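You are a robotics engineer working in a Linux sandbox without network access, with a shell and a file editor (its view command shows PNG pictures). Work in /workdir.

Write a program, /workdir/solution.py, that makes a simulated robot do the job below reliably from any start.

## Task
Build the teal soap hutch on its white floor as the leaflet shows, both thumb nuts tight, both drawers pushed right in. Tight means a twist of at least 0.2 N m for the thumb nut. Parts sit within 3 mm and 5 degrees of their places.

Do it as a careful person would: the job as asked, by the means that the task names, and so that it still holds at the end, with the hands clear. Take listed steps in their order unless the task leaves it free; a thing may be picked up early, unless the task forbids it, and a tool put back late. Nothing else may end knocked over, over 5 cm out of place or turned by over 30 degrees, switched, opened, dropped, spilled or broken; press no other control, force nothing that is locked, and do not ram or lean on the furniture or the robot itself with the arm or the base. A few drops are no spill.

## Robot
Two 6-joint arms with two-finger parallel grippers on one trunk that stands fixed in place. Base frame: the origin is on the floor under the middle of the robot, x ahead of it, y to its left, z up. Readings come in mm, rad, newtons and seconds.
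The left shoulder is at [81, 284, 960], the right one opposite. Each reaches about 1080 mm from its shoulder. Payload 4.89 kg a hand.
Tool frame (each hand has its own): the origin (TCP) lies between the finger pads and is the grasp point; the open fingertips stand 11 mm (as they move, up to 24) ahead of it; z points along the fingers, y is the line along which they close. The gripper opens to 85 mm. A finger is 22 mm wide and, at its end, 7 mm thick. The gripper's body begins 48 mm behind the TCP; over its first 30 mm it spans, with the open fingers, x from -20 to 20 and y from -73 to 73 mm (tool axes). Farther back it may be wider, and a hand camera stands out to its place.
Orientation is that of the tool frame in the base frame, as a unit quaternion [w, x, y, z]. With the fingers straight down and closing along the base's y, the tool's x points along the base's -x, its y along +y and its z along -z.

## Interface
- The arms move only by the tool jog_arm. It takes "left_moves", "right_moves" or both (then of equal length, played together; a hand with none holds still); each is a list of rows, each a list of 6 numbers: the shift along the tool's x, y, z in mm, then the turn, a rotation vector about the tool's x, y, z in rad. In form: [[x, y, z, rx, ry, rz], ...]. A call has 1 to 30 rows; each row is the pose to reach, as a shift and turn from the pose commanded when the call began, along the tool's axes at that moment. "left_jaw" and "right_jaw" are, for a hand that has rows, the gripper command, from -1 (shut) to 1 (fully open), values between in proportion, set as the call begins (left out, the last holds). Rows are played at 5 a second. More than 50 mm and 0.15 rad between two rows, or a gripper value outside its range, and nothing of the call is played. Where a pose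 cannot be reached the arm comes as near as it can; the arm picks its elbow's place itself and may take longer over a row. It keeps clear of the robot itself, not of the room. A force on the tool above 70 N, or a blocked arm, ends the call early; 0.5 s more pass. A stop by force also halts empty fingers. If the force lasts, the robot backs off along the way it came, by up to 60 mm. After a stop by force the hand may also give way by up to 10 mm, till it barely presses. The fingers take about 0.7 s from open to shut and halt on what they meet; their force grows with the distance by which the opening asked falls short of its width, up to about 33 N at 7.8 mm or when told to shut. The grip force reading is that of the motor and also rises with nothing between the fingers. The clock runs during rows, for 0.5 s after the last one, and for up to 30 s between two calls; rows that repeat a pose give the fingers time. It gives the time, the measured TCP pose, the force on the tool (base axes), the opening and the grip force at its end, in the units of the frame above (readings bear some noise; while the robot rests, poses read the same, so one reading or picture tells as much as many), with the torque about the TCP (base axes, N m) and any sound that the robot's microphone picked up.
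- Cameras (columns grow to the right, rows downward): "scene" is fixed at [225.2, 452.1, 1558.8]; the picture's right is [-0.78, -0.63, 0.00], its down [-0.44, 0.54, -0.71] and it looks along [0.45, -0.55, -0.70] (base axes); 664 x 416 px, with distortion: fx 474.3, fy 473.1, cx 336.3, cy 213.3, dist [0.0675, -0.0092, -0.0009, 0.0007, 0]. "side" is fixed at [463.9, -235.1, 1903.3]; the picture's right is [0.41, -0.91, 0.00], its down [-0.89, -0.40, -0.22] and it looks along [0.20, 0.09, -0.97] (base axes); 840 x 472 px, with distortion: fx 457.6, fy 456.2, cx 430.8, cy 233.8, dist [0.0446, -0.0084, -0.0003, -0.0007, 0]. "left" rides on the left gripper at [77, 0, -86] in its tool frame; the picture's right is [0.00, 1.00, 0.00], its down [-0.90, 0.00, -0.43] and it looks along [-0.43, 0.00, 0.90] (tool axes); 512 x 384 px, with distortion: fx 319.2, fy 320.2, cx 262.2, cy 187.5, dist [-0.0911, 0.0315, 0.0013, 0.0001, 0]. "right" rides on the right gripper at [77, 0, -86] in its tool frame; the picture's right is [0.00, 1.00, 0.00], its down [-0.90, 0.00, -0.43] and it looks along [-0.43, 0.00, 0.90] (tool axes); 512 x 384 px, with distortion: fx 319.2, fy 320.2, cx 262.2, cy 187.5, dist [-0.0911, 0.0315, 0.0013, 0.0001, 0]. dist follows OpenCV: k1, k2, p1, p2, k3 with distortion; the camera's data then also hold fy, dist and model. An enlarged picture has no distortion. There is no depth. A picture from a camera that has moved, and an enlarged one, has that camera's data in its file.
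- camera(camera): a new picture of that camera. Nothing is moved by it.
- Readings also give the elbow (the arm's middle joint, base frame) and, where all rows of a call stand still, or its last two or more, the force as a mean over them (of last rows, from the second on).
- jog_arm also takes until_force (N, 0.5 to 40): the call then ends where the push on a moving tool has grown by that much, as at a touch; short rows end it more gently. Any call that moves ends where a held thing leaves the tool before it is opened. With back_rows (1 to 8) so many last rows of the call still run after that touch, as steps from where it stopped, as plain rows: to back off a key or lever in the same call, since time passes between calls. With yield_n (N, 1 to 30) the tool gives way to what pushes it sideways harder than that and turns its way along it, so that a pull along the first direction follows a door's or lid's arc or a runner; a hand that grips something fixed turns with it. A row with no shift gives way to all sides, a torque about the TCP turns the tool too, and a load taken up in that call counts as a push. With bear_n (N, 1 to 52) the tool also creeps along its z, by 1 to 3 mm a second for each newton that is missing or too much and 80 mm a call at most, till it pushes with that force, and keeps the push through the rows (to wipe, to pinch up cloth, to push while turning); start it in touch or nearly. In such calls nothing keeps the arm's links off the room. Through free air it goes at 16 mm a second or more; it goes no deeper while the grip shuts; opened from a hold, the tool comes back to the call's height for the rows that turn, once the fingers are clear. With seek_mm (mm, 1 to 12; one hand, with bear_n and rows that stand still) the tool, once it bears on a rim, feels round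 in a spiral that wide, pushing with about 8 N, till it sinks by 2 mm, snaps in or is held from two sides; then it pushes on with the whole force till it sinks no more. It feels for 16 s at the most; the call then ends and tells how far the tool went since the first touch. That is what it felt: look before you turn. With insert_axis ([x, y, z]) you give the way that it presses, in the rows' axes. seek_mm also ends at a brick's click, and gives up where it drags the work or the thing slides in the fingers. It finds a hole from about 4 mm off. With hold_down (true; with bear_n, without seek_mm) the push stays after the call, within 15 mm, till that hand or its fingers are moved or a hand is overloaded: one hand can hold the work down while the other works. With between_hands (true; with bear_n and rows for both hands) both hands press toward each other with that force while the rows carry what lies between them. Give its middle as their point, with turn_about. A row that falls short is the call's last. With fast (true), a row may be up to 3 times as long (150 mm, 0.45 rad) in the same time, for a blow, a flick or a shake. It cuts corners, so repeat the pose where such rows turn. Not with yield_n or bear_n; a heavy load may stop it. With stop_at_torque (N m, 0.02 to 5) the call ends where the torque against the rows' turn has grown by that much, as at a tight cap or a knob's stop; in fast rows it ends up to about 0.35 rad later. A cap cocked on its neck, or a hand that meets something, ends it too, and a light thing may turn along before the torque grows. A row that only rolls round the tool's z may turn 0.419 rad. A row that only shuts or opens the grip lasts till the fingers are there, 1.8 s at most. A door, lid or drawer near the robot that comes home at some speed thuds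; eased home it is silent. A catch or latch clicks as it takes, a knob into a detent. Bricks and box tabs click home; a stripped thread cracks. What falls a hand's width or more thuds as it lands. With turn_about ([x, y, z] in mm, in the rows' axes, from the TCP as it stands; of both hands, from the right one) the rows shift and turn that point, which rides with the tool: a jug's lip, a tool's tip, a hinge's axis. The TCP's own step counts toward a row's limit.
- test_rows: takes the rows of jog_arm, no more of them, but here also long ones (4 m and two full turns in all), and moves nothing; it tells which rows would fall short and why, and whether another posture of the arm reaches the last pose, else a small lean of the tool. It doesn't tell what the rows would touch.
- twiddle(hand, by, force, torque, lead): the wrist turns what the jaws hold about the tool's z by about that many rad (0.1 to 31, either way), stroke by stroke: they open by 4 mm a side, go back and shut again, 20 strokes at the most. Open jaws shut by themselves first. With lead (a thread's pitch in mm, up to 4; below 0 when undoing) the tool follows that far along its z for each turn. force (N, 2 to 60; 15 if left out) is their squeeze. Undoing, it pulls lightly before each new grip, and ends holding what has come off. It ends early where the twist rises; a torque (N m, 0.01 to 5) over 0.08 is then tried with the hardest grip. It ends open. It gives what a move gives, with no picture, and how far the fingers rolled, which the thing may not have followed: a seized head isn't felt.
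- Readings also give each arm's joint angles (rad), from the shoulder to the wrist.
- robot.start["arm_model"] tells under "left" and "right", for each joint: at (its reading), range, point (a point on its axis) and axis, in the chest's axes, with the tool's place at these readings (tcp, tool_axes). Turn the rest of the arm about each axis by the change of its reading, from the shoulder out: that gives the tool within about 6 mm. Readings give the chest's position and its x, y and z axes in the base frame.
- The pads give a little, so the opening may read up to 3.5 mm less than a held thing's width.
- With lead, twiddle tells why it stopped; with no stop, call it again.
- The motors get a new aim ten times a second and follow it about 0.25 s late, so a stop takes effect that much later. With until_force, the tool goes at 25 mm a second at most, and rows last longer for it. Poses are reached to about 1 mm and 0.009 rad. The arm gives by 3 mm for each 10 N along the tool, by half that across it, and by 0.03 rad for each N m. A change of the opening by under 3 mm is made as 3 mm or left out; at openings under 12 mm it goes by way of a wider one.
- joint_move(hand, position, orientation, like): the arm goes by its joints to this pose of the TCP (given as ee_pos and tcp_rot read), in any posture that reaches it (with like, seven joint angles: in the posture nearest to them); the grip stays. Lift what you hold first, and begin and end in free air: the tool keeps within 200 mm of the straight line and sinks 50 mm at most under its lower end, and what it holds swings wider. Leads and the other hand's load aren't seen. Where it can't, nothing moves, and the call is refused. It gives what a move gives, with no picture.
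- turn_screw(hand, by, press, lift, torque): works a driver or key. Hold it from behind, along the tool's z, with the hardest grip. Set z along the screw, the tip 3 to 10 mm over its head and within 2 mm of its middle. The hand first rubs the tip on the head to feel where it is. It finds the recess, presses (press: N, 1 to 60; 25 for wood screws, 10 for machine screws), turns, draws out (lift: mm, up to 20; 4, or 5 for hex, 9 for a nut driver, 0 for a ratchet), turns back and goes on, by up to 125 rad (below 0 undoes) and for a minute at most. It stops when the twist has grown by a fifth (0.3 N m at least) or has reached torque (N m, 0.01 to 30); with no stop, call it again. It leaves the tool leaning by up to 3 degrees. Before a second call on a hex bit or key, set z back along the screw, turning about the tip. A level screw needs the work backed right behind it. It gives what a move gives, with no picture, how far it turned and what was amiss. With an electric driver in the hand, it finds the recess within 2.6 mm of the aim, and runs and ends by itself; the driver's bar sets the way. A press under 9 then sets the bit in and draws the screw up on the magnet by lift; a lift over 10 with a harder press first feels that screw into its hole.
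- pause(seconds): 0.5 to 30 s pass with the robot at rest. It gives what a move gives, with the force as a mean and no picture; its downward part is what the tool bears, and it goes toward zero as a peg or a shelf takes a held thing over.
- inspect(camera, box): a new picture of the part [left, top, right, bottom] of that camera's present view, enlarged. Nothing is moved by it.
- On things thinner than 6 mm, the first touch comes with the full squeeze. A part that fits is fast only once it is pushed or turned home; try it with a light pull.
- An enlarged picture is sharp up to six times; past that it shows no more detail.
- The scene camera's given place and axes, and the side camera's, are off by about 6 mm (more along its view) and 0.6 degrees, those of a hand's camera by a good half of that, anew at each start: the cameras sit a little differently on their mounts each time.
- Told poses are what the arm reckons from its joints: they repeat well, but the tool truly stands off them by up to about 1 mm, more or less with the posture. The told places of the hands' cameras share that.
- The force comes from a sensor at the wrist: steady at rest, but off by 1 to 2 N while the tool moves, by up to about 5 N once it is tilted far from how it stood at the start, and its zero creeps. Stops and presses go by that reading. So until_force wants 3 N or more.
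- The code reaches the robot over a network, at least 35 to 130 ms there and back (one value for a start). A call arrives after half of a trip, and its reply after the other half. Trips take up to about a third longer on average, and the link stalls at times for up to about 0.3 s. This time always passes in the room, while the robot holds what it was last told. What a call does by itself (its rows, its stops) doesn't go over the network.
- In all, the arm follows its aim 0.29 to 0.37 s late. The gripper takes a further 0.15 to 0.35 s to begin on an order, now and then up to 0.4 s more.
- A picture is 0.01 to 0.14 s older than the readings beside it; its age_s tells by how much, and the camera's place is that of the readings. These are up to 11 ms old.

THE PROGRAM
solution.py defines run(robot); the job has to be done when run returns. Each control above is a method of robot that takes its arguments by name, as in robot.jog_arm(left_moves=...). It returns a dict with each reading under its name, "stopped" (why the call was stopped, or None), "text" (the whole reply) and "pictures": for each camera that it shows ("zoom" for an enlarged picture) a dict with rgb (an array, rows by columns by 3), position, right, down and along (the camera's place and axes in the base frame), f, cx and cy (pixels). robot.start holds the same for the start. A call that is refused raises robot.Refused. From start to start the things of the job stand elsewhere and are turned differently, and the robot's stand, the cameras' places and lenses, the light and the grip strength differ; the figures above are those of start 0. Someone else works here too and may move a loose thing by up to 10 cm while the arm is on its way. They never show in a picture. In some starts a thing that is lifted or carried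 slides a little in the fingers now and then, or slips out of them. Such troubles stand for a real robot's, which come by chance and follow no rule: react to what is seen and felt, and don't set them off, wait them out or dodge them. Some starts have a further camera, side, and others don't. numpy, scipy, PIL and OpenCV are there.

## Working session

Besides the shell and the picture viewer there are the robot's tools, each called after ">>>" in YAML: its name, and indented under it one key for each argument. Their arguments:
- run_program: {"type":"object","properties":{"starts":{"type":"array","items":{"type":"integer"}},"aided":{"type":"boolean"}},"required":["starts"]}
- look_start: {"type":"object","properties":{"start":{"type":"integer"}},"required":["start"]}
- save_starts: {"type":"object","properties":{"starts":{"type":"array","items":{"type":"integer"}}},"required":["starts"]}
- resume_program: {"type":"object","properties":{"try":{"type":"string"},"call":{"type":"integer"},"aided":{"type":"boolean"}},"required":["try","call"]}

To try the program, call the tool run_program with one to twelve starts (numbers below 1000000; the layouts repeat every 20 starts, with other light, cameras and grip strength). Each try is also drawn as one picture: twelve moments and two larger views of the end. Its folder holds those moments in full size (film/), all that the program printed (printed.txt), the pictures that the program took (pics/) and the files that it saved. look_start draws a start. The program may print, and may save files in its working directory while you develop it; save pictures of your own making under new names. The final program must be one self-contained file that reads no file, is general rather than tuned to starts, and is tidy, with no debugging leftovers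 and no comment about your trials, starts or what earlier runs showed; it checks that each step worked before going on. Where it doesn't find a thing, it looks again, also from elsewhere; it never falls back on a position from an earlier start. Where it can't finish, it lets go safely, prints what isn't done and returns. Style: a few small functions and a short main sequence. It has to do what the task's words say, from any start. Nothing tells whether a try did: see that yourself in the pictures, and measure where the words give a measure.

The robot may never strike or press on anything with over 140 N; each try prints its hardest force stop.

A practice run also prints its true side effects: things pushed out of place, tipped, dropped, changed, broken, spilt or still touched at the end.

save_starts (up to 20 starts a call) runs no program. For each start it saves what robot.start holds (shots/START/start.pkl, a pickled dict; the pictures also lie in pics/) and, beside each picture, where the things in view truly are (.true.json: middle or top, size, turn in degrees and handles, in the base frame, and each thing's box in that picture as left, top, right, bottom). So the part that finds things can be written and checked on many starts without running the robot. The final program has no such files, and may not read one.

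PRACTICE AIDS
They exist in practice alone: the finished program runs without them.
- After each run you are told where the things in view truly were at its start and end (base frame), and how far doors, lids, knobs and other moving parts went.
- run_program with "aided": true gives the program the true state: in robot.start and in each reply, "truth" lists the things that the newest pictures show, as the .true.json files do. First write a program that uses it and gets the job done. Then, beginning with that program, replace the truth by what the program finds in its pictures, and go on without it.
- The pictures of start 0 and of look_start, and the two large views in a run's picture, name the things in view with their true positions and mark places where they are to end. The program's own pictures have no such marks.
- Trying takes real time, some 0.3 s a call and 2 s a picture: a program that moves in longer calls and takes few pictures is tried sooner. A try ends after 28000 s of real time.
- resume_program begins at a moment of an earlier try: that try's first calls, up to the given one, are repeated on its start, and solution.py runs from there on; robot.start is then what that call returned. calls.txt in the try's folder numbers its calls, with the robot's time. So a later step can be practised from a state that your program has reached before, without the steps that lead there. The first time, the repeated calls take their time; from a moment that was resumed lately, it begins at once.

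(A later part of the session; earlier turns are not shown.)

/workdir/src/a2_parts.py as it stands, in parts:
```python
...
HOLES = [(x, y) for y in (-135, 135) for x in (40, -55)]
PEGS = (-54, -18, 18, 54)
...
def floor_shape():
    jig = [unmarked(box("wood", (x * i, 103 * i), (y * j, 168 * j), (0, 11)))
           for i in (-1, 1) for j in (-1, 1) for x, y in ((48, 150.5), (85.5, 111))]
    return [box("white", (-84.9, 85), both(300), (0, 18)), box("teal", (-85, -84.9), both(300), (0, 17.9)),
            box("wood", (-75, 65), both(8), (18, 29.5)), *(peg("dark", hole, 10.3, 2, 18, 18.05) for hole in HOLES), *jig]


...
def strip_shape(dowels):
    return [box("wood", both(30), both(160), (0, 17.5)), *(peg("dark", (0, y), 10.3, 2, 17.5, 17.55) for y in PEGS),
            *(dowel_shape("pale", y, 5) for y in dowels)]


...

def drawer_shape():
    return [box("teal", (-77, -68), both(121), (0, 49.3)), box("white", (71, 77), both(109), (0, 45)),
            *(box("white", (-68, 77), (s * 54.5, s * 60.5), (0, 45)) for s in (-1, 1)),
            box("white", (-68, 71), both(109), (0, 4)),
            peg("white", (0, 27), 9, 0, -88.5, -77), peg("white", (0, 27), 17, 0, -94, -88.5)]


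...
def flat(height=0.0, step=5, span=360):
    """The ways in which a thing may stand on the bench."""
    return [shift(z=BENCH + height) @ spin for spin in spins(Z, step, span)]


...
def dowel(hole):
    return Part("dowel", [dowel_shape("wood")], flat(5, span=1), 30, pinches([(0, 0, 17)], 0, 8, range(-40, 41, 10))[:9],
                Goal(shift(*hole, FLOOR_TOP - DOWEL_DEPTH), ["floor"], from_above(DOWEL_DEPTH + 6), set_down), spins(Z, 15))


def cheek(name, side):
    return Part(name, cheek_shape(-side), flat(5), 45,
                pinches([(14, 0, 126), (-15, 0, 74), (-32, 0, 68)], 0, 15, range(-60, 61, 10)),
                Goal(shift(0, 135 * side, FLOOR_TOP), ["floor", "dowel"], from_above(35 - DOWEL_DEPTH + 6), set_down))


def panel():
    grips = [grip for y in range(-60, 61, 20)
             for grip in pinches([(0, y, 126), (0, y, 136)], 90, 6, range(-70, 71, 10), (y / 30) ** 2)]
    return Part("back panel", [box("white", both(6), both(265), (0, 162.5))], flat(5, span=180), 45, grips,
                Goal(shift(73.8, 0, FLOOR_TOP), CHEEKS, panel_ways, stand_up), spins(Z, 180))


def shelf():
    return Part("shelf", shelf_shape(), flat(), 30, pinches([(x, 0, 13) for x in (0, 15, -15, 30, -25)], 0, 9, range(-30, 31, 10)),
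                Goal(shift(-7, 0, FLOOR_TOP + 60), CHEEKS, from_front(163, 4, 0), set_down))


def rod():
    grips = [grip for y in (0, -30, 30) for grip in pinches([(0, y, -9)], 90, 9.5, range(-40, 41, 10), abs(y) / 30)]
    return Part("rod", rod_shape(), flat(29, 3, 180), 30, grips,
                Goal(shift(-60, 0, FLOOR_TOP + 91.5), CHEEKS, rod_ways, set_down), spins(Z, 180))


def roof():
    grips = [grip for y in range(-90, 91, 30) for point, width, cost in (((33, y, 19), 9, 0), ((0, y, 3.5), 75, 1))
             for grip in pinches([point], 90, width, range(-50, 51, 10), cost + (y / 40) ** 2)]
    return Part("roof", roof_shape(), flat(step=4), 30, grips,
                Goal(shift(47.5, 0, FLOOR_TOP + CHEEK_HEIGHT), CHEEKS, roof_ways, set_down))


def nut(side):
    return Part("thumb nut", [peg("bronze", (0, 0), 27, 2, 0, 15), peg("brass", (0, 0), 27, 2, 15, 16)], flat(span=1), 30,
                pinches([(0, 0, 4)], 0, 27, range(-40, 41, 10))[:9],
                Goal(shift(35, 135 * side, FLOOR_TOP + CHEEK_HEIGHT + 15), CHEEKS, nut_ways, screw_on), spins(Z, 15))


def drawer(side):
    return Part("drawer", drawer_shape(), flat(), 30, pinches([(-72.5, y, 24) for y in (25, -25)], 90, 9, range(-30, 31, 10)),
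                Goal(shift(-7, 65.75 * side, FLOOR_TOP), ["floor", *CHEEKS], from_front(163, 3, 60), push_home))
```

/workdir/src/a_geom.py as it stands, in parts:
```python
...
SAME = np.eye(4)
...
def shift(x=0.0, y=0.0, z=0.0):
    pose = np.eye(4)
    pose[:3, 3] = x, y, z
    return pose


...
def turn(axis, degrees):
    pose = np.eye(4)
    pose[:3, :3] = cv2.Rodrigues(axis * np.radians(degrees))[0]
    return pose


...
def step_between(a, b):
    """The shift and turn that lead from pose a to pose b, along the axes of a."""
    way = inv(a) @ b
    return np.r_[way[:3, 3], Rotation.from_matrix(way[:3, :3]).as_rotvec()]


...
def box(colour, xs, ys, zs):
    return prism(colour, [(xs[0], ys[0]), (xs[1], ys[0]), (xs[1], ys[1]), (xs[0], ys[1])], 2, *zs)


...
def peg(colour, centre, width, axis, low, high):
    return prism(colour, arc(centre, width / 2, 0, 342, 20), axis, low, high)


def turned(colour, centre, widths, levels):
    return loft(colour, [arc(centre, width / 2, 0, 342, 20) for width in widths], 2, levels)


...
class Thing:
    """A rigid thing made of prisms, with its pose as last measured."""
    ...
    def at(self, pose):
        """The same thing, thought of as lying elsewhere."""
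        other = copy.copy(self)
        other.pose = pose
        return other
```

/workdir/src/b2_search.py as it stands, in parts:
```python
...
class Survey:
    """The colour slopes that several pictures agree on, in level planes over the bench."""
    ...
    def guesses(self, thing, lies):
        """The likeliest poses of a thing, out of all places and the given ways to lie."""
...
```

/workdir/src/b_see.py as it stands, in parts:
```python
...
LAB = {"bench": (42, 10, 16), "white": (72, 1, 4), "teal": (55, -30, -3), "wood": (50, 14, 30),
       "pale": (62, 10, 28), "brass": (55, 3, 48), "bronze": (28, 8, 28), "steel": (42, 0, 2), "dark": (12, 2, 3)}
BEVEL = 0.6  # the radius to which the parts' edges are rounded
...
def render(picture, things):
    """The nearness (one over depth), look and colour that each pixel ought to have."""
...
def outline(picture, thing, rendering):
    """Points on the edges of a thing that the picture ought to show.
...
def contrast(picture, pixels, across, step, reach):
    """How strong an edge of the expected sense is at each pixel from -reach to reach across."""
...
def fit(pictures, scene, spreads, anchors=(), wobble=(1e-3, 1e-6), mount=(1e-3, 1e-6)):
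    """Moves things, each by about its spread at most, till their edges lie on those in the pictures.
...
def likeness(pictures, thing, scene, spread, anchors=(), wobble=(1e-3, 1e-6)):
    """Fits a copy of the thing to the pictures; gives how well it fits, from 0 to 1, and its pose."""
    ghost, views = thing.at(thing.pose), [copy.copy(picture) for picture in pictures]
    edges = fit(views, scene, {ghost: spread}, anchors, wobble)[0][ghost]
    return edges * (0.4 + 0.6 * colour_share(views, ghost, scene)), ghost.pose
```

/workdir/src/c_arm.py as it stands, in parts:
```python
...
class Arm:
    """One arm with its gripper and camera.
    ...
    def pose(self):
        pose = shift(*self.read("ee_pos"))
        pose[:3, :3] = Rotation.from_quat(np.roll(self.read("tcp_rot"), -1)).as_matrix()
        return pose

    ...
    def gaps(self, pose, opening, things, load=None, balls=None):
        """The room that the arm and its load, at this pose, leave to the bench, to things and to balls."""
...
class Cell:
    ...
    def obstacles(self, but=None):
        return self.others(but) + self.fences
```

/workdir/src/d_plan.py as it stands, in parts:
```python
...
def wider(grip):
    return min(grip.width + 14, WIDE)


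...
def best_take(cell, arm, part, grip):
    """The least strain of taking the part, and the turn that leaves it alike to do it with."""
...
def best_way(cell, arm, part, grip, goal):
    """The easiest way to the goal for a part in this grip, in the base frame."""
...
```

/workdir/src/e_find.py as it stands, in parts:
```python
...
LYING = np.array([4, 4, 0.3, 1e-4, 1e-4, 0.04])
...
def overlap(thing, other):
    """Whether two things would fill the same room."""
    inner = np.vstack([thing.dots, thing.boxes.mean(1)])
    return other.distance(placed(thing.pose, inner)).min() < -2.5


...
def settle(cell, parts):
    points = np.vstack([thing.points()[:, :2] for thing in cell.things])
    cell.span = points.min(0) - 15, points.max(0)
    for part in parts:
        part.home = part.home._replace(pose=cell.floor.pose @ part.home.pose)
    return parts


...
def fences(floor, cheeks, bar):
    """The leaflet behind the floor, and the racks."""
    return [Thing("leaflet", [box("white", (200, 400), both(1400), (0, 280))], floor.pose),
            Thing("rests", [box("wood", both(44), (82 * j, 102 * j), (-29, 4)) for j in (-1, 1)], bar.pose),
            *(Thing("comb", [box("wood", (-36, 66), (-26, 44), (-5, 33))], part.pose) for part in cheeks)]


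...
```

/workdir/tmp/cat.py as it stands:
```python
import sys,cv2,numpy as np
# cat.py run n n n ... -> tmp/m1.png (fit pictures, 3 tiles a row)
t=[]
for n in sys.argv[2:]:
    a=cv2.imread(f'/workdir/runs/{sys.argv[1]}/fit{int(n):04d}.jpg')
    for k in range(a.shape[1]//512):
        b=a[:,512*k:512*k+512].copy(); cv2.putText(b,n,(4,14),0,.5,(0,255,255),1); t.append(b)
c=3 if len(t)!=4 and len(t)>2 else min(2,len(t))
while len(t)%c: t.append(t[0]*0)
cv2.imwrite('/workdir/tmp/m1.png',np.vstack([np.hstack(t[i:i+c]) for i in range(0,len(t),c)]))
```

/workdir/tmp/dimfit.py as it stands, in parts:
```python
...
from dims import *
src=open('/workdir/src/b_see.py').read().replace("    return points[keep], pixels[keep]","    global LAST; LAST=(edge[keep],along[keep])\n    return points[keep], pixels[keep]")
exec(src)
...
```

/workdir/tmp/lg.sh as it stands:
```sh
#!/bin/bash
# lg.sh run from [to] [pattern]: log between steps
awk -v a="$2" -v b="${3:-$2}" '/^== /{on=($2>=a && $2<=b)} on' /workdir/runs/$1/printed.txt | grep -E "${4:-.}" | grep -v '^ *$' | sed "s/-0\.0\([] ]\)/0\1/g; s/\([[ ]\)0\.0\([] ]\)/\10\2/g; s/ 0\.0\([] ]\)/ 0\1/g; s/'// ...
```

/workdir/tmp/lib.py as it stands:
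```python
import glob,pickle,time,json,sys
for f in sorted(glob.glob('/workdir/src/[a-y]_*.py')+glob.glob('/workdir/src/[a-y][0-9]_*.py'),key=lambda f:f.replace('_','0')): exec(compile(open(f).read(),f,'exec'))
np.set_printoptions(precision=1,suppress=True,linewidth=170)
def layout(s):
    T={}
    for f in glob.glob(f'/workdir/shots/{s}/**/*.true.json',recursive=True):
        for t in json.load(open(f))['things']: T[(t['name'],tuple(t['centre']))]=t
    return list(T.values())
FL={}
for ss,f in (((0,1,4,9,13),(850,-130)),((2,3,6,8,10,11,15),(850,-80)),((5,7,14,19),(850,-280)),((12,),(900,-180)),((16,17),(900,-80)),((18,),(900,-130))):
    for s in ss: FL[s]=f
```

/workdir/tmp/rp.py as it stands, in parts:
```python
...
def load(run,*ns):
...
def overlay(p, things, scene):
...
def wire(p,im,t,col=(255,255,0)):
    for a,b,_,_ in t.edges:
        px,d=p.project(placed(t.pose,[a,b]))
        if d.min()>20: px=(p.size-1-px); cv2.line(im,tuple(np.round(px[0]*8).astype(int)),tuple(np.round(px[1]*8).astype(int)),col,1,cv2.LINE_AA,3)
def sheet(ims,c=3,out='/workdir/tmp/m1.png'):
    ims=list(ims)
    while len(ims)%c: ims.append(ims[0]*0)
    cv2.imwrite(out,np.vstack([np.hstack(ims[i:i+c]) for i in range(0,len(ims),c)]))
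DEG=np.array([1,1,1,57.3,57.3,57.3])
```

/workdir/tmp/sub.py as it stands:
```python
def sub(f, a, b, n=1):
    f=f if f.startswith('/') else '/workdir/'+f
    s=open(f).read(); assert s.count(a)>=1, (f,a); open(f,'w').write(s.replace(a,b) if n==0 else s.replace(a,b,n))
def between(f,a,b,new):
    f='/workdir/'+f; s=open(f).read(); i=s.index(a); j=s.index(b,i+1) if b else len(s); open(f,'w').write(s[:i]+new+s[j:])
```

```bash
cd /workdir; python tmp/cat.py 022_start32 210 217; for r in 022_start20 022_start21 022_start36 021_start20 021_start25 021_start32 021_start38; do echo $r; W=150 tmp/lg.sh $r 6 6 "plan|until_force: 7|jaw: -0.11|'until_force': 7|-0.11" | sed 's/ t[0-9]* . n[0-9]* \[[^]]*\]//; s/{until_force: 7}//; s/ o[0-9.]* g[0-9]*//'; done
```

```text
022_start20
 plan back panel: left cost 10.7 pt [0 -20 126] tilt 40 lean 21 4.5s
  #171 {jaw: -0.53} -> [762.6 286.2 951.4] F[-0.5 -0.5 -0.7] T[0.05 -0.11 0.07]  
  #186  -> [871.3 -104.9 1075.3] F[-1.1 -0.9 -2.3] T[0.06 -0.14 0.12]  
  #187  -> [871.3 -104.5 1065.8] F[-0.2 -0.9 -2.2] T[0.03 -0.04 -0.01]  
  #188  -> [869.0 -104.0 1065.0] F[0.3 -1.5 -0.8] T[0.18 -0.33 0.07]  
  #189 {jaw: -0.11} -> [868.1 -104.8 1063.8] F[-1.0 -1.1 -0.7] T[0.08 -0.12 0.09]  
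022_start21
 plan back panel: left cost 10.6 pt [0 -20 126] tilt 40 lean 21 4.6s
  #187  -> [777.1 284.6 933.1] F[-1.3 0.8 0.2] T[-0.10 -0.11 -0.07]  
  #190  -> [808.3 284.1 941.5] F[-0.9 1.1 -1.6] T[-0.11 -0.09 -0.12]  
  #205  -> [871.4 -103.0 1073.6] F[-0.7 0.8 -0.2] T[0.08 0.03 0.07]  
  #206  -> [871.7 -103.4 1064.2] F[-0.4 0.5 0.2] T[0.18 0.06 0.06]  
  #207  -> [869.4 -103.4 1062.6] F[1.0 0.8 0.6] T[0.24 -0.11 0.02]  
  #208 {jaw: -0.11} -> [868.4 -103.1 1061.9] F[-0.4 0.6 1.5] T[0.13 0.05 0.02]  
022_start36
 plan back panel: left cost 13.1 pt [0 -20 126] tilt 40 lean 27 2.7s
  #181  -> [905.4 -56.6 1067.5] F[0.8 0.2 0.6] T[0.12 0.23 -0.11]  
  #186  -> [905.3 -56.7 1067.1] F[0.9 0.2 -0.1] T[0.03 0.20 -0.12]  
  #187  -> [906.4 -56.7 1058.3] F[1.3 0.2 0.7] T[0.07 0.25 -0.13]  
  #188  -> [903.3 -56.6 1056.8] F[3.0 -0.1 1.3] T[0.13 -0.06 -0.14]  
  #189 {jaw: -0.11} -> [903.0 -56.3 1055.6] F[0.9 0 1.4] T[0.02 0.19 -0.11]  
021_start20
021_start25
021_start32
021_start38
 plan back panel: left cost 16.4 pt [0 40 126] tilt 40 lean 27 3.1s
  #195  -> [905.4 -82.2 1066.5] F[1.1 0.1 -0.5] T[0.10 0.14 -0.08]  
  #196  -> [905.3 -82.4 1056.9] F[1.1 0.8 -1.5] T[-0.05 0.08 -0.12]  
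  #197  -> [901.9 -82.8 1055.7] F[2.8 0.4 0.8] T[-0.03 -0.20 -0.22]  
  #198 {jaw: -0.11} -> [902.3 -82.9 1055.1] F[0.9 0.5 -0.3] T[-0.08 0.07 -0.12]  
```

View /workdir/tmp/m1.png

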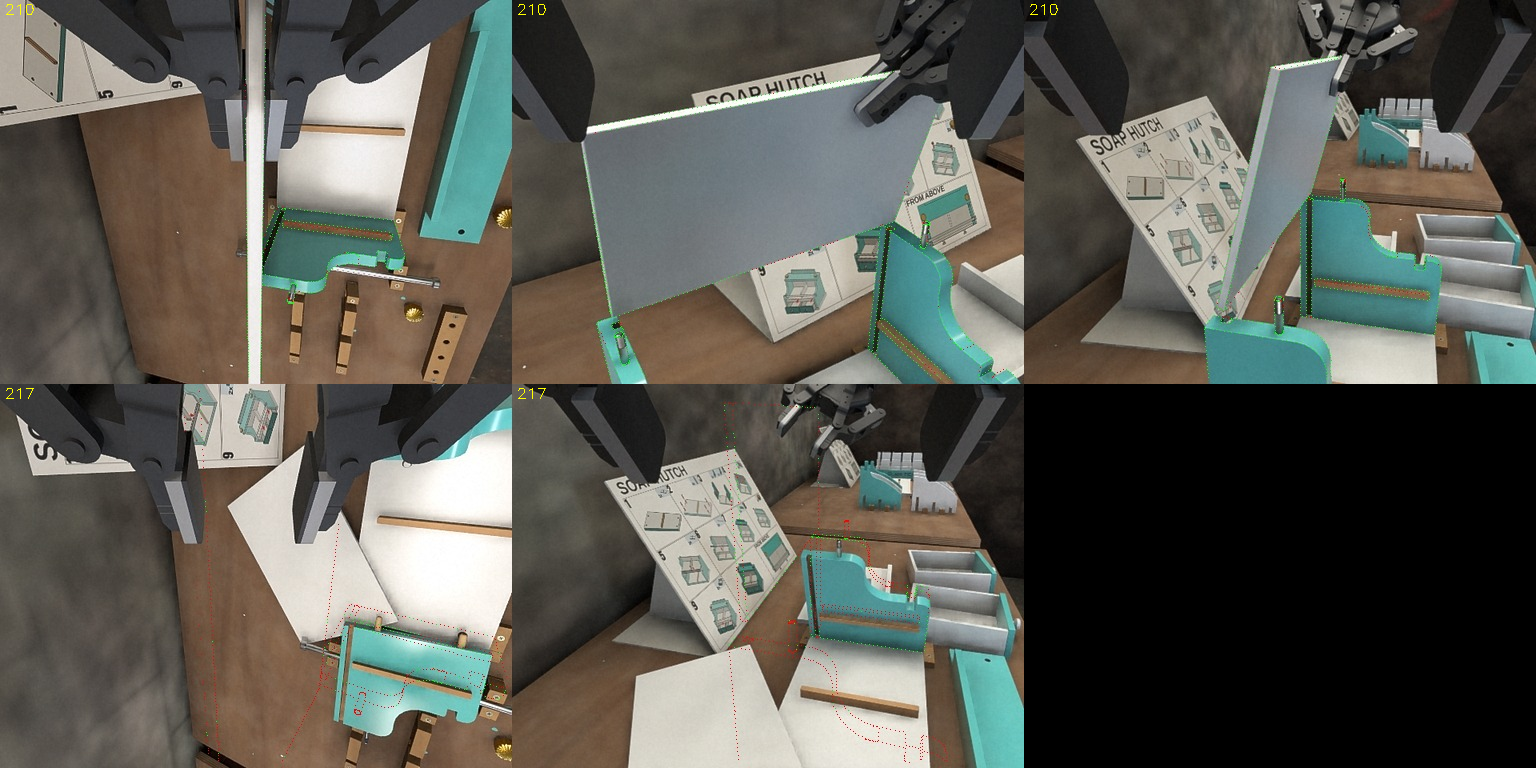

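```bash
cd /workdir/tmp; cat > d1.py <<'E'
from rp import *
ims=[]
for run,n in (('022_start42',28),('022_start20',28),('022_start36',28)):
    pics,things,hutch=load(run,n); d=pickle.load(open(f'/workdir/runs/{run}/snap{n:04d}.pkl','rb'))
    dw=[t for t in things if t.name=='dowel']; print([np.round(t.pose[:3,3],1) for t in dw],[q['centre'] for q in d['truth'] if 'dowel' in q['name']], [step_between(SAME,t.pose)*DEG for t in things if 'strip' in t.name])
    ims.append(overlay(pics[0],dw+[t for t in things if 'strip' in t.name],things))
sheet(ims)
E
python d1.py; cat feas.py; grep -h "like" ../runs/022_start*/printed.txt | wc -l; for s in 20 21 27 32 36 38; do grep -A1 -E "fit#[0-9]+ .* cams \[[0-9. ]*\]$" ../runs/022_start$s/printed.txt | grep -v "^--" | paste - - | grep -v "\] \[" | awk '{printf "%s:%s ", $2, $NF}'; echo; done
```

```text
[array([660.6, 219.8, 745. ]), array([660.6, 255.8, 745. ]), array([660.5, 291.8, 745. ]), array([660.4, 327.8, 745. ])] [[650.0, 329.0, 762.0], [650.0, 293.0, 762.0], [650.0, 257.0, 762.0], [650.0, 221.0, 762.0]] [array([660.5, 273.8, 740. ,   0. ,  -0. ,   0.1])]
[array([651.2, 171.1, 745. ]), array([650.9, 207.1, 745. ]), array([650.5, 243.1, 745. ]), array([650.1, 279.1, 745. ])] [[650.0, 279.0, 762.0], [650.0, 243.0, 762.0], [650.0, 207.0, 762.0], [650.0, 171.0, 762.0]] [array([650.7, 225.1, 740. ,  -0. ,  -0. ,   0.6])]
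[array([700.8, 220.1, 745. ]), array([700.7, 256.1, 745. ]), array([700.6, 292.1, 745. ]), array([700.5, 328.1, 745. ])] [[700.0, 329.0, 762.0], [700.0, 293.0, 762.0], [700.0, 257.0, 762.0], [700.0, 221.0, 762.0]] [array([700.6, 274.1, 740. ,  -0. ,  -0. ,   0.2])]
from lib import *
class C(Cell):
    def __init__(s): pass
import os; ONLY=[x for x in os.environ.get('ONLY','').split(',') if x]
def nominal(s):
    c=C(); c.reading=pickle.load(open(f'/workdir/shots/{s}/start.pkl','rb')); c.arms=[Arm(c,'left',1),Arm(c,'right',-1)]
    F=shift(*FL[s],740); c.floor=Thing('floor',floor_shape(),F); T=layout(s)
    P=lambda t:shift(*t['centre'][:2],740)@turn(Z,t['yaw']+90)
    get=lambda n:sorted([t for t in T if t['name']==n],key=lambda t:t['centre'][1])
    parts=[]
    def add(p,pose): p.pose=pose; parts.append(p)
    for h,y in zip(HOLES,PEGS): add(dowel(h),F@shift(-200,355+y,5))
    add(cheek('right cheek',-1),F@shift(-20,279.5,5)); add(cheek('left cheek',1),F@shift(-20,349.5,5))
    add(panel(),F@shift(-15,415,5)@turn(Z,90))
    for t in get('divided shelf')[:1]: add(shelf(),P(t))
    add(rod(),F@shift(-5,215,29)@turn(Z,90))
    for t in get('hutch roof')[:1]: add(roof(),P(t))
    for t,side in zip(get('thumb nut'),(-1,1)): add(nut(side),P(t))
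    for t,side in zip(get('token drawer')[::-1],(1,-1)): add(drawer(side),P(t)@shift(8.5))
    c.things=[c.floor,Thing('strip',strip_shape(()),F@shift(-200,355))]+parts
    c.fences=fences(c.floor,parts[4:6],parts[8]); c.fences=[t.at(t.pose.copy()) for t in c.fences]; settle(c,parts)
    return c,parts
if __name__=='__main__':
  for s in map(int,sys.argv[1:]):
    c,parts=nominal(s); o=f'{s} {FL[s]}'
    def show(p,pl):
        a=pl.arm; tk=p.pose@pl.take@pl.grip.pose; tilt=np.degrees(np.arccos(-pl.grip.pose[2,2])); lean=np.degrees(np.arccos(min(1,pl.way.held[0][2,2])))
        return f'{p.name}: {a.name[0]} c{pl.cost:.1f} {pl.grip.point} t{tilt:.0f} l{lean:.0f} sp{a.spare(tk):.0f}/{min(a.spare(w@pl.grip.pose) for w in pl.way.held+pl.way.after):.0f} roll {a.posture(tk)[5]:.0f}/{a.posture(pl.way.held[-1]@pl.grip.pose)[5]:.0f}'
    def move(cell,pl,p):
        global o
        o+=f'\n   DETOUR {show(p,pl)} by {pl.goal.pose[:2,3]-p.pose[:2,3]} yaw {np.degrees(np.arctan2(pl.goal.pose[1,0],pl.goal.pose[0,0])):.0f} {time.time()-t0:.0f}s'; p.pose=pl.goal.pose
    import lib; lib.move=move
    t0=time.time()
    if not ONLY or 'roof' in ONLY: make_room(c,parts)
    for p in parts:
        if p.name in ('dowel',) or (ONLY and p.name not in ONLY): p.pose=p.home.pose; continue
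        t0=time.time(); pl=choose(c,p,p.home)
        if pl is None:
            try: move(c,detour(c,p),p); pl=choose(c,p,p.home)
            except Trouble: pass
        o+=f'\n   {p.name}: NONE' if pl is None else f'\n   {show(p,pl)} {time.time()-t0:.0f}s'
        p.pose=p.home.pose
    print(o,flush=True)
484
dowel:0.82 dowel:0.86 dowel:0.85 dowel:0.75 right:0.73 left:0.80 back:0.91 shelf:0.98 
dowel:0.85 dowel:0.84 dowel:0.83 dowel:0.82 right:0.88 left:0.76 back:0.92 shelf:0.95 rod:0.91 roof:0.78 thumb:0.49 thumb:0.53 
dowel:0.79 dowel:0.78 dowel:0.81 dowel:0.81 right:0.85 left:0.67 back:0.97 shelf:0.89 shelf:0.59 
roof:0.83 dowel:0.82 dowel:0.77 dowel:0.76 dowel:0.87 right:0.76 left:0.63 back:0.97 
dowel:0.86 dowel:0.83 dowel:0.85 dowel:0.82 right:0.85 left:0.80 back:0.95 shelf:0.96 rod:0.78 roof:0.78 thumb:0.44 thumb:0.43 thumb:0.15 thumb:0.17 thumb:0.17 
dowel:0.81 dowel:0.82 dowel:0.86 dowel:0.79 right:0.87 left:0.76 
```

View /workdir/tmp/m1.png

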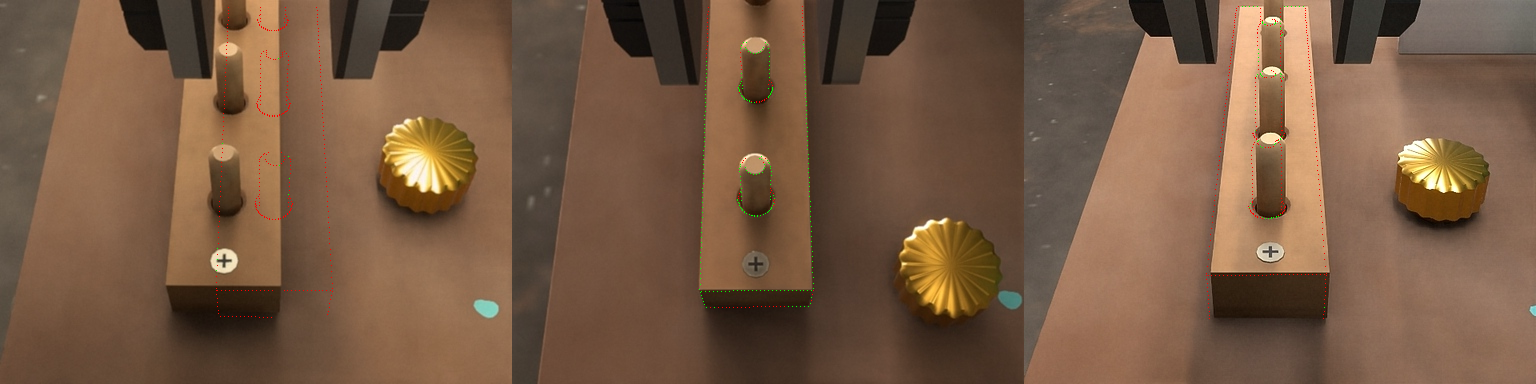

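```bash
cd /workdir/tmp; cat > st.py <<'E'
from rp import *
import base64
class C(Cell):
    def __init__(s): pass
def state(run,k,s):
    st=pickle.loads(base64.b64decode(json.load(open(f'/workdir/runs/{run}/state{k}.json'))))
    c=C(); c.reading=pickle.load(open(f'/workdir/shots/{s}/start.pkl','rb')); c.arms=[Arm(c,'left',1),Arm(c,'right',-1)]
    parts=[*[dowel(h) for h in HOLES], cheek("right cheek", -1), cheek("left cheek", 1), panel(), shelf(), rod(), roof(), nut(-1), nut(1), drawer(1), drawer(-1)]
    for p,P in zip(parts,st['poses']): p.pose=P
    c.floor=Thing('floor',floor_shape(),st['floor']); c.things=[c.floor,Thing("dowel strip", strip_shape(()), st["strip"]),*parts]; c.hutch=[c.floor]+parts[:k]
    c.fences=[Thing(n, [box("wood", *b.T) for b in bs], P) for n, bs, P in st["fences"]]; settle(c,parts); return c,parts
if __name__=='__main__':
    c,parts=state('022_start20',8,0); p=parts[8]; print(step_between(SAME,p.pose)*DEG, step_between(SAME,c.floor.pose)*DEG)
    for arm in c.arms:
        g=p.grips[4]; pose=p.pose@g.pose
        print(arm.name,[ (t.name,round(arm.gaps(pose,wider(g),[t])[-1],1)) for t in c.obstacles() if arm.gaps(pose,wider(g),[t])[-1]<12], best_take(c,arm,p,g)[0], best_way(c,arm,p,g,p.home).cost)
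E
python st.py; grep -h "cands rod" ../runs/022_start*/printed.txt; ls ../runs/022_start42/snap00[012]*
```

```text
[ 758.3 -109.3  768.9    0.    -0.     0. ] [ 850.6 -129.2  739.9    0.    -0.     0. ]
left [('floor', np.float64(2.5)), ('shelf', np.float64(-3.6)), ('rod', np.float64(7.2))] inf 1.8538493631359727
right [('floor', np.float64(2.5)), ('shelf', np.float64(-3.6)), ('rod', np.float64(7.2))] inf 1.8518425963804992
 cands rod: 0.43@[753 -111 769]-0 0.41@[752 -174 769]-0 0.38@[752 -145 769]-0
 cands rod: 0.60@[843 85 769]90 0.51@[862 85 769]90 0.47@[906 85 769]90
 cands rod: 0.60@[846 -66 769]90 0.52@[757 -279 769]0 0.40@[788 -65 769]90
 cands rod: 0.63@[838 84 769]90 0.46@[903 84 769]90 0.40@[863 84 769]90
 cands rod: 0.62@[891 36 769]90 0.53@[954 36 769]90 0.51@[920 36 769]90
 cands rod: 0.75@[899 134 769]90 0.60@[944 134 769]90 0.57@[882 134 769]90
 cands rod: 0.71@[896 80 769]90 0.45@[802 -152 769]0 0.44@[802 -117 769]0
 cands rod: 0.54@[842 135 769]90 0.44@[876 135 769]90 0.40@[908 135 769]90
../runs/022_start42/snap0003.pkl
../runs/022_start42/snap0004.pkl
../runs/022_start42/snap0007.pkl
../runs/022_start42/snap0008.pkl
../runs/022_start42/snap0011.pkl
../runs/022_start42/snap0013.pkl
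../runs/022_start42/snap0015.pkl
../runs/022_start42/snap0017.pkl
../runs/022_start42/snap0020.pkl
../runs/022_start42/snap0022.pkl
../runs/022_start42/snap0024.pkl
../runs/022_start42/snap0026.pkl
../runs/022_start42/snap0028.pkl
```

```bash
cd /workdir/tmp; python - <<'E'
from sub import *
sub('src/a2_parts.py','''[peg("bronze", (0, 0), 27, 2, 0, 15), peg("brass", (0, 0), 27, 2, 15, 16)], flat(span=1), 30,''','''nut_shape(), flat(span=1), 30,''')
sub('src/a2_parts.py','''def drawer_shape():''','''def nut_shape():
    return [peg("brass", (0, 0), 18.3, 2, 0, 4.8), turned("brass", (0, 0), (27, 27, 22.5), (4.8, 15.7, 16.8))]


def drawer_shape():''')
sub('src/b_see.py','''"brass": (55, 3, 48), "bronze": (28, 8, 28),''','''"brass": (42, 5, 42),''')
E
cat > sv.py <<'E'
from rp import *
runs=sorted(os.path.basename(os.path.dirname(f)) for f in glob.glob('/workdir/runs/02[0-2]*/snap0008.pkl'))
for run in runs[int(sys.argv[1])::2]:
    s=int(run.split('start')[1])%20; F=shift(*FL[s],740)
    c=type('C',(Cell,),{'__init__':lambda s:None})(); pics=load(run,3,4,7,8)[0]
    c.floor=Thing('floor',floor_shape(),F); c.things=[c.floor]
    for ps in (pics[0::2],pics[1::2]): fit(ps,[],{},[c.floor],wobble=(0.3,0.0007),mount=(3,0.006))
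    sv=Survey(pics); o=run
    T=layout(s); P=lambda t:shift(*t['centre'][:2],740)@turn(Z,t['yaw']+90); get=lambda n:[t for t in T if t['name']==n]
    c.things+=[roof().at(P(get('hutch roof')[0])),shelf().at(P(get('divided shelf')[0])),cheek('r',-1).at(F@shift(-20,279.5,5)),cheek('l',1).at(F@shift(-20,349.5,5)),panel().at(F@shift(-15,415,5)@turn(Z,90))]
    for th,lies,true in ((rod(),rod().lies,[F@shift(-5,215,29)]),(Thing('strip',strip_shape(PEGS)),flat(span=180),[F@shift(-200,355)]),(nut(1),nut(1).lies,[P(t) for t in get('thumb nut')])):
        gs=[g for g in map(th.at,itertools.islice(sv.guesses(th,lies),25)) if not any(overlap(g,x) for x in c.things)][:8]
        r=[likeness(pics,g,c.things,LYING,wobble=(1.5,0.004)) for g in gs]
        o+=f'\n  {th.name} '+' '.join(f"{sc:.2f}"+(f"*{d:.0f}" if (d:=min(np.linalg.norm(p[:2,3]-t[:2,3]) for t in true))<16 else '') for sc,p in r)
    print(o,flush=True)
E
(OMP_NUM_THREADS=1 python sv.py 0 > o0.txt &  OMP_NUM_THREADS=1 python sv.py 1 > o1.txt; wait); cat o0.txt o1.txt | paste - - - - | cut -c1-220
```

```text
020_start20	  rod 0.42 0.44 0.48 0.41 0.41 0.36 0.43 0.66*1	  strip 0.62*2 0.60*3 0.45 0.46 0.47 0.43 0.29 0.19	  thumb nut 0.69*1 0.59*1 0.24 0.20 0.25 0.18 0.12 0.10
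020_start32	  rod 0.69*1 0.42 0.57 0.27 0.54 0.25 0.36 0.48	  strip 0.54*1 0.27 0.26 0.32 0.29 0.34*10 0.18 0.24	  thumb nut 0.62*1 0.62*1 0.23 0.22 0.17 0.23 0.22 0.16
021_start20	  rod 0.45 0.40 0.40 0.48 0.39 0.38 0.40 0.63*1	  strip 0.64*2 0.63*2 0.41 0.45 0.46 0.45 0.29 0.18	  thumb nut 0.67*1 0.69*1 0.21 0.20 0.23 0.14 0.11 0.16
021_start32	  rod 0.65*3 0.40 0.54 0.31 0.51 0.25 0.53 0.36	  strip 0.38*6 0.27 0.27 0.34 0.27 0.43*4 0.31 0.19	  thumb nut 0.67*0 0.60*1 0.17 0.24 0.19 0.22 0.24 0.20
022_start20	  rod 0.45 0.41 0.42 0.47 0.42 0.33 0.43 0.65*1	  strip 0.61*2 0.59*4 0.45 0.45 0.43 0.45 0.28 0.17	  thumb nut 0.65*1 0.66*1 0.26 0.23 0.15 0.23 0.20 0.09
022_start27	  rod 0.57*2 0.32 0.41 0.45*15 0.51 0.39 0.39 0.47	  strip 0.50*5 0.35 0.42 0.35 0.19 0.40 0.24 0.34	  thumb nut 0.70*1 0.65*1 0.20 0.26 0.22 0.22 0.26 0.20
022_start32	  rod 0.61*1 0.37 0.53 0.30 0.22 0.60 0.42 0.36	  strip 0.54*1 0.27 0.27 0.34 0.38 0.14 0.42*4 0.17	  thumb nut 0.62*1 0.59*1 0.24 0.21 0.23 0.23 0.21 0.13
022_start38	  rod 0.68*4 0.53 0.45 0.40 0.45 0.42 0.17 0.49	  strip 0.52*2 0.55*4 0.46 0.43 0.36 0.22 0.42 0.34	  thumb nut 0.65*2 0.68*1 0.27 0.26 0.20 0.23 0.22 0.20
020_start25	  rod 0.52*0 0.32 0.31 0.30 0.30 0.26 0.23 0.26	  strip 0.57*2 0.39 0.17 0.26 0.25 0.33 0.16 0.18	  thumb nut 0.60*0 0.48*0 0.18 0.20 0.22 0.19 0.22 0.18
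020_start38	  rod 0.67*3 0.41 0.51 0.44 0.53 0.43 0.44 0.30	  strip 0.53*3 0.49*5 0.49 0.39 0.50 0.26 0.39 0.38	  thumb nut 0.63*2 0.63*1 0.26 0.22 0.19 0.21 0.23 0.22
021_start25	  rod 0.51*2 0.34 0.26 0.39 0.24 0.26 0.28 0.42	  strip 0.50*3 0.40 0.18 0.36 0.24 0.33 0.20 0.16	  thumb nut 0.64*0 0.47*0 0.20 0.22 0.18 0.21 0.19 0.20
021_start38	  rod 0.63*2 0.51 0.45 0.49 0.36 0.44 0.44 0.21	  strip 0.51*4 0.50*5 0.44 0.37 0.38 0.22 0.34 0.36	  thumb nut 0.61*2 0.69*1 0.28 0.24 0.18 0.21 0.20 0.09
022_start21	  rod 0.62*0 0.44 0.41 0.18 0.51 0.41 0.43 0.50	  strip 0.55*4 0.48*6 0.37 0.41 0.26 0.41 0.28 0.21	  thumb nut 0.63*1 0.62*1 0.22 0.23 0.20 0.16 0.19 0.08
022_start29	  rod 0.63*2 0.49 0.52 0.30 0.43 0.30 0.27 0.23	  strip 0.36*8 0.44*6 0.25 0.28 0.35 0.34 0.22 0.26	  thumb nut 0.50*2 0.44*1 0.20 0.19 0.15 0.16 0.15 0.18
022_start36	  rod 0.65*1 0.48 0.51 0.46 0.60 0.58 0.40 0.38	  strip 0.52*5 0.35 0.33 0.37 0.46 0.24 0.50*4 0.21	  thumb nut 0.63*1 0.65*1 0.26 0.22 0.20 0.07 0.22 0.18
022_start42	  rod 0.49*2 0.38 0.31 0.35 0.37 0.32 0.27 0.28	  strip 0.46*8 0.39 0.35 0.26 0.34 0.31 0.24 0.34	  thumb nut 0.61*1 0.56*2 0.21 0.14 0.20 0.15 0.23 0.16
```

```bash
cd /workdir/tmp; cat > v1.py <<'E'
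from st import *
c,parts=state('022_start36',0,16); ims=[]
for n in (11,13,15,17):
    p=load('022_start36',n)[0][0]; im=np.ascontiguousarray(p.rgb[::-1,::-1,::-1])
    if n in (11,15):
        for t in c.fences[1:]: wire(p,im,t)
    ims.append(cv2.resize(im,None,fx=1.5,fy=1.5,interpolation=cv2.INTER_CUBIC))
sheet(ims,2)
E
python v1.py
```

```text
(no output)
```

View /workdir/tmp/m1.png

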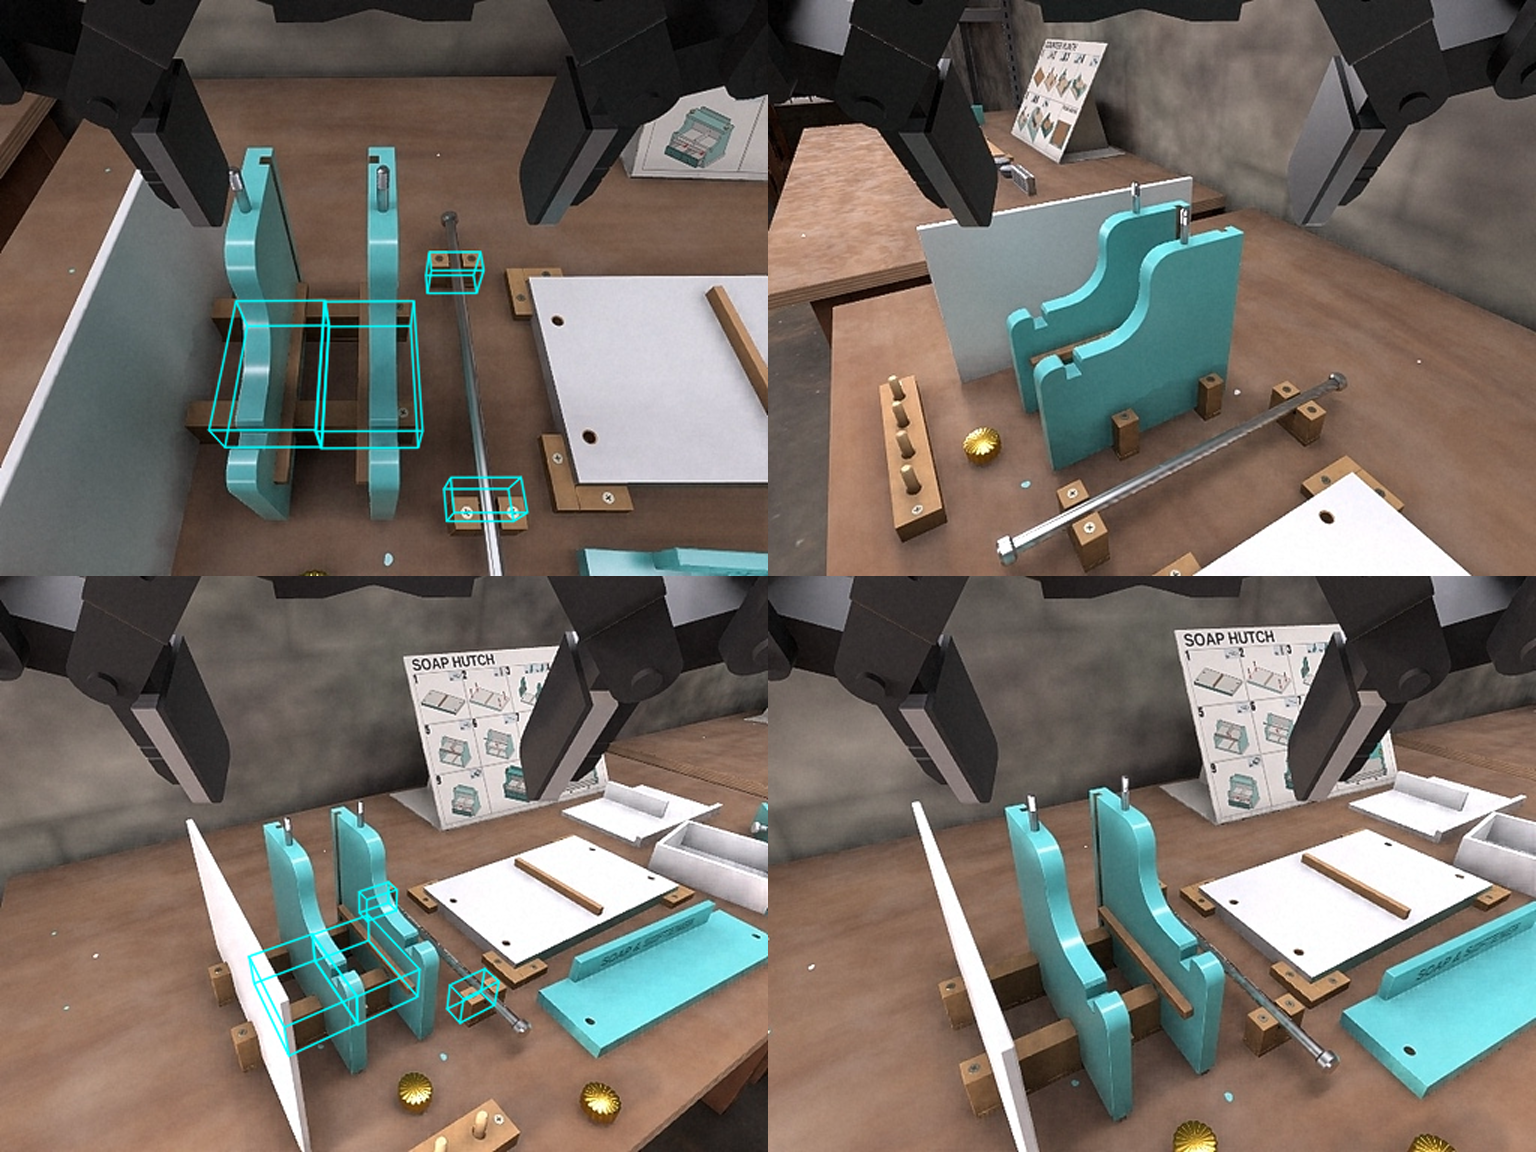

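```bash
cd /workdir/tmp; cat > v2.py <<'E'
from st import *
from scipy.optimize import minimize
F=shift(900,-80,740); sets=[]
for run,s,ns in (('022_start36',16,(11,13,15,17)),('022_start21',1,(11,13,15,17)),('022_start27',7,(11,13,15,17))):
    pics,things,_=load(run,*ns); c,parts=state(run,0,s); th=c.things
    fit(pics,th,{},[c.floor,*parts[4:7]],wobble=(1,0.002)); sets.append((pics,th,c,parts))
def comb(p):
    x1,x2,w,h,y0,g,y3=p
    return [box("wood",(x-w/2,x+w/2),ys,(-5,h-5)) for x in (x1,x2) for ys in ((y0,-g),(g,70-g),(70+g,140-g),(131+g,y3))]
def rests(p):
    y,w,g,o,h=p
    return [box("wood",(g*i,o*i),(y*j-w/2,y*j+w/2),(-29,h-29)) for i in (-1,1) for j in (-1,1)]
def score(shape,p,k):
    tot=0;n=0
    for pics,th,c,parts in sets:
        t=Thing('x',shape(p),parts[4].pose if k==4 else parts[4].pose@shift(15,-64.5,24)@turn(Z,90))
        for pic in pics:
            pts,px,ac,stp,_=outline(pic,t,render(pic,th+[t]))
            if len(pts): s=contrast(pic,px,ac,stp,0)[:,0]; tot+=(s/(s+3)).sum(); n+=len(s)
    return tot/n
for shape,p,k in ((comb,[-27,57,18,38,-26,8.5,160],4),(rests,[92,18,5.5,23,33],8)):
    p=np.array(p,float); best=score(shape,p,k)
    for st in (3,2,1,1,0.5):
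        for i in range(len(p)):
            for d in (st,-st):
                while True:
                    q=p.copy(); q[i]+=d; s=score(shape,q,k)
                    if s>best: best,p=s,q
                    else: break
    print(p,best,flush=True)
    if k==4: pc=p
pics,th,c,parts=sets[0]; T=[Thing('x',comb(pc),parts[4].pose),Thing('y',rests(p),parts[4].pose@shift(15,-64.5,24)@turn(Z,90))]
sheet([cv2.resize(overlay(pic,T,th)[100:,:420],None,fx=1.8,fy=1.8) for pic in pics[:3:]+[sets[1][0][3]]],2)
E
time python v2.py
```

```text
[-24.5  60.5  18.   39.5 -22.    8.  156.5] 0.5697024866156979
[99.5 18.   6.  22.  32.5] 0.614508857815428
real	0m53.186s
user	0m54.377s
sys	0m0.136s
```

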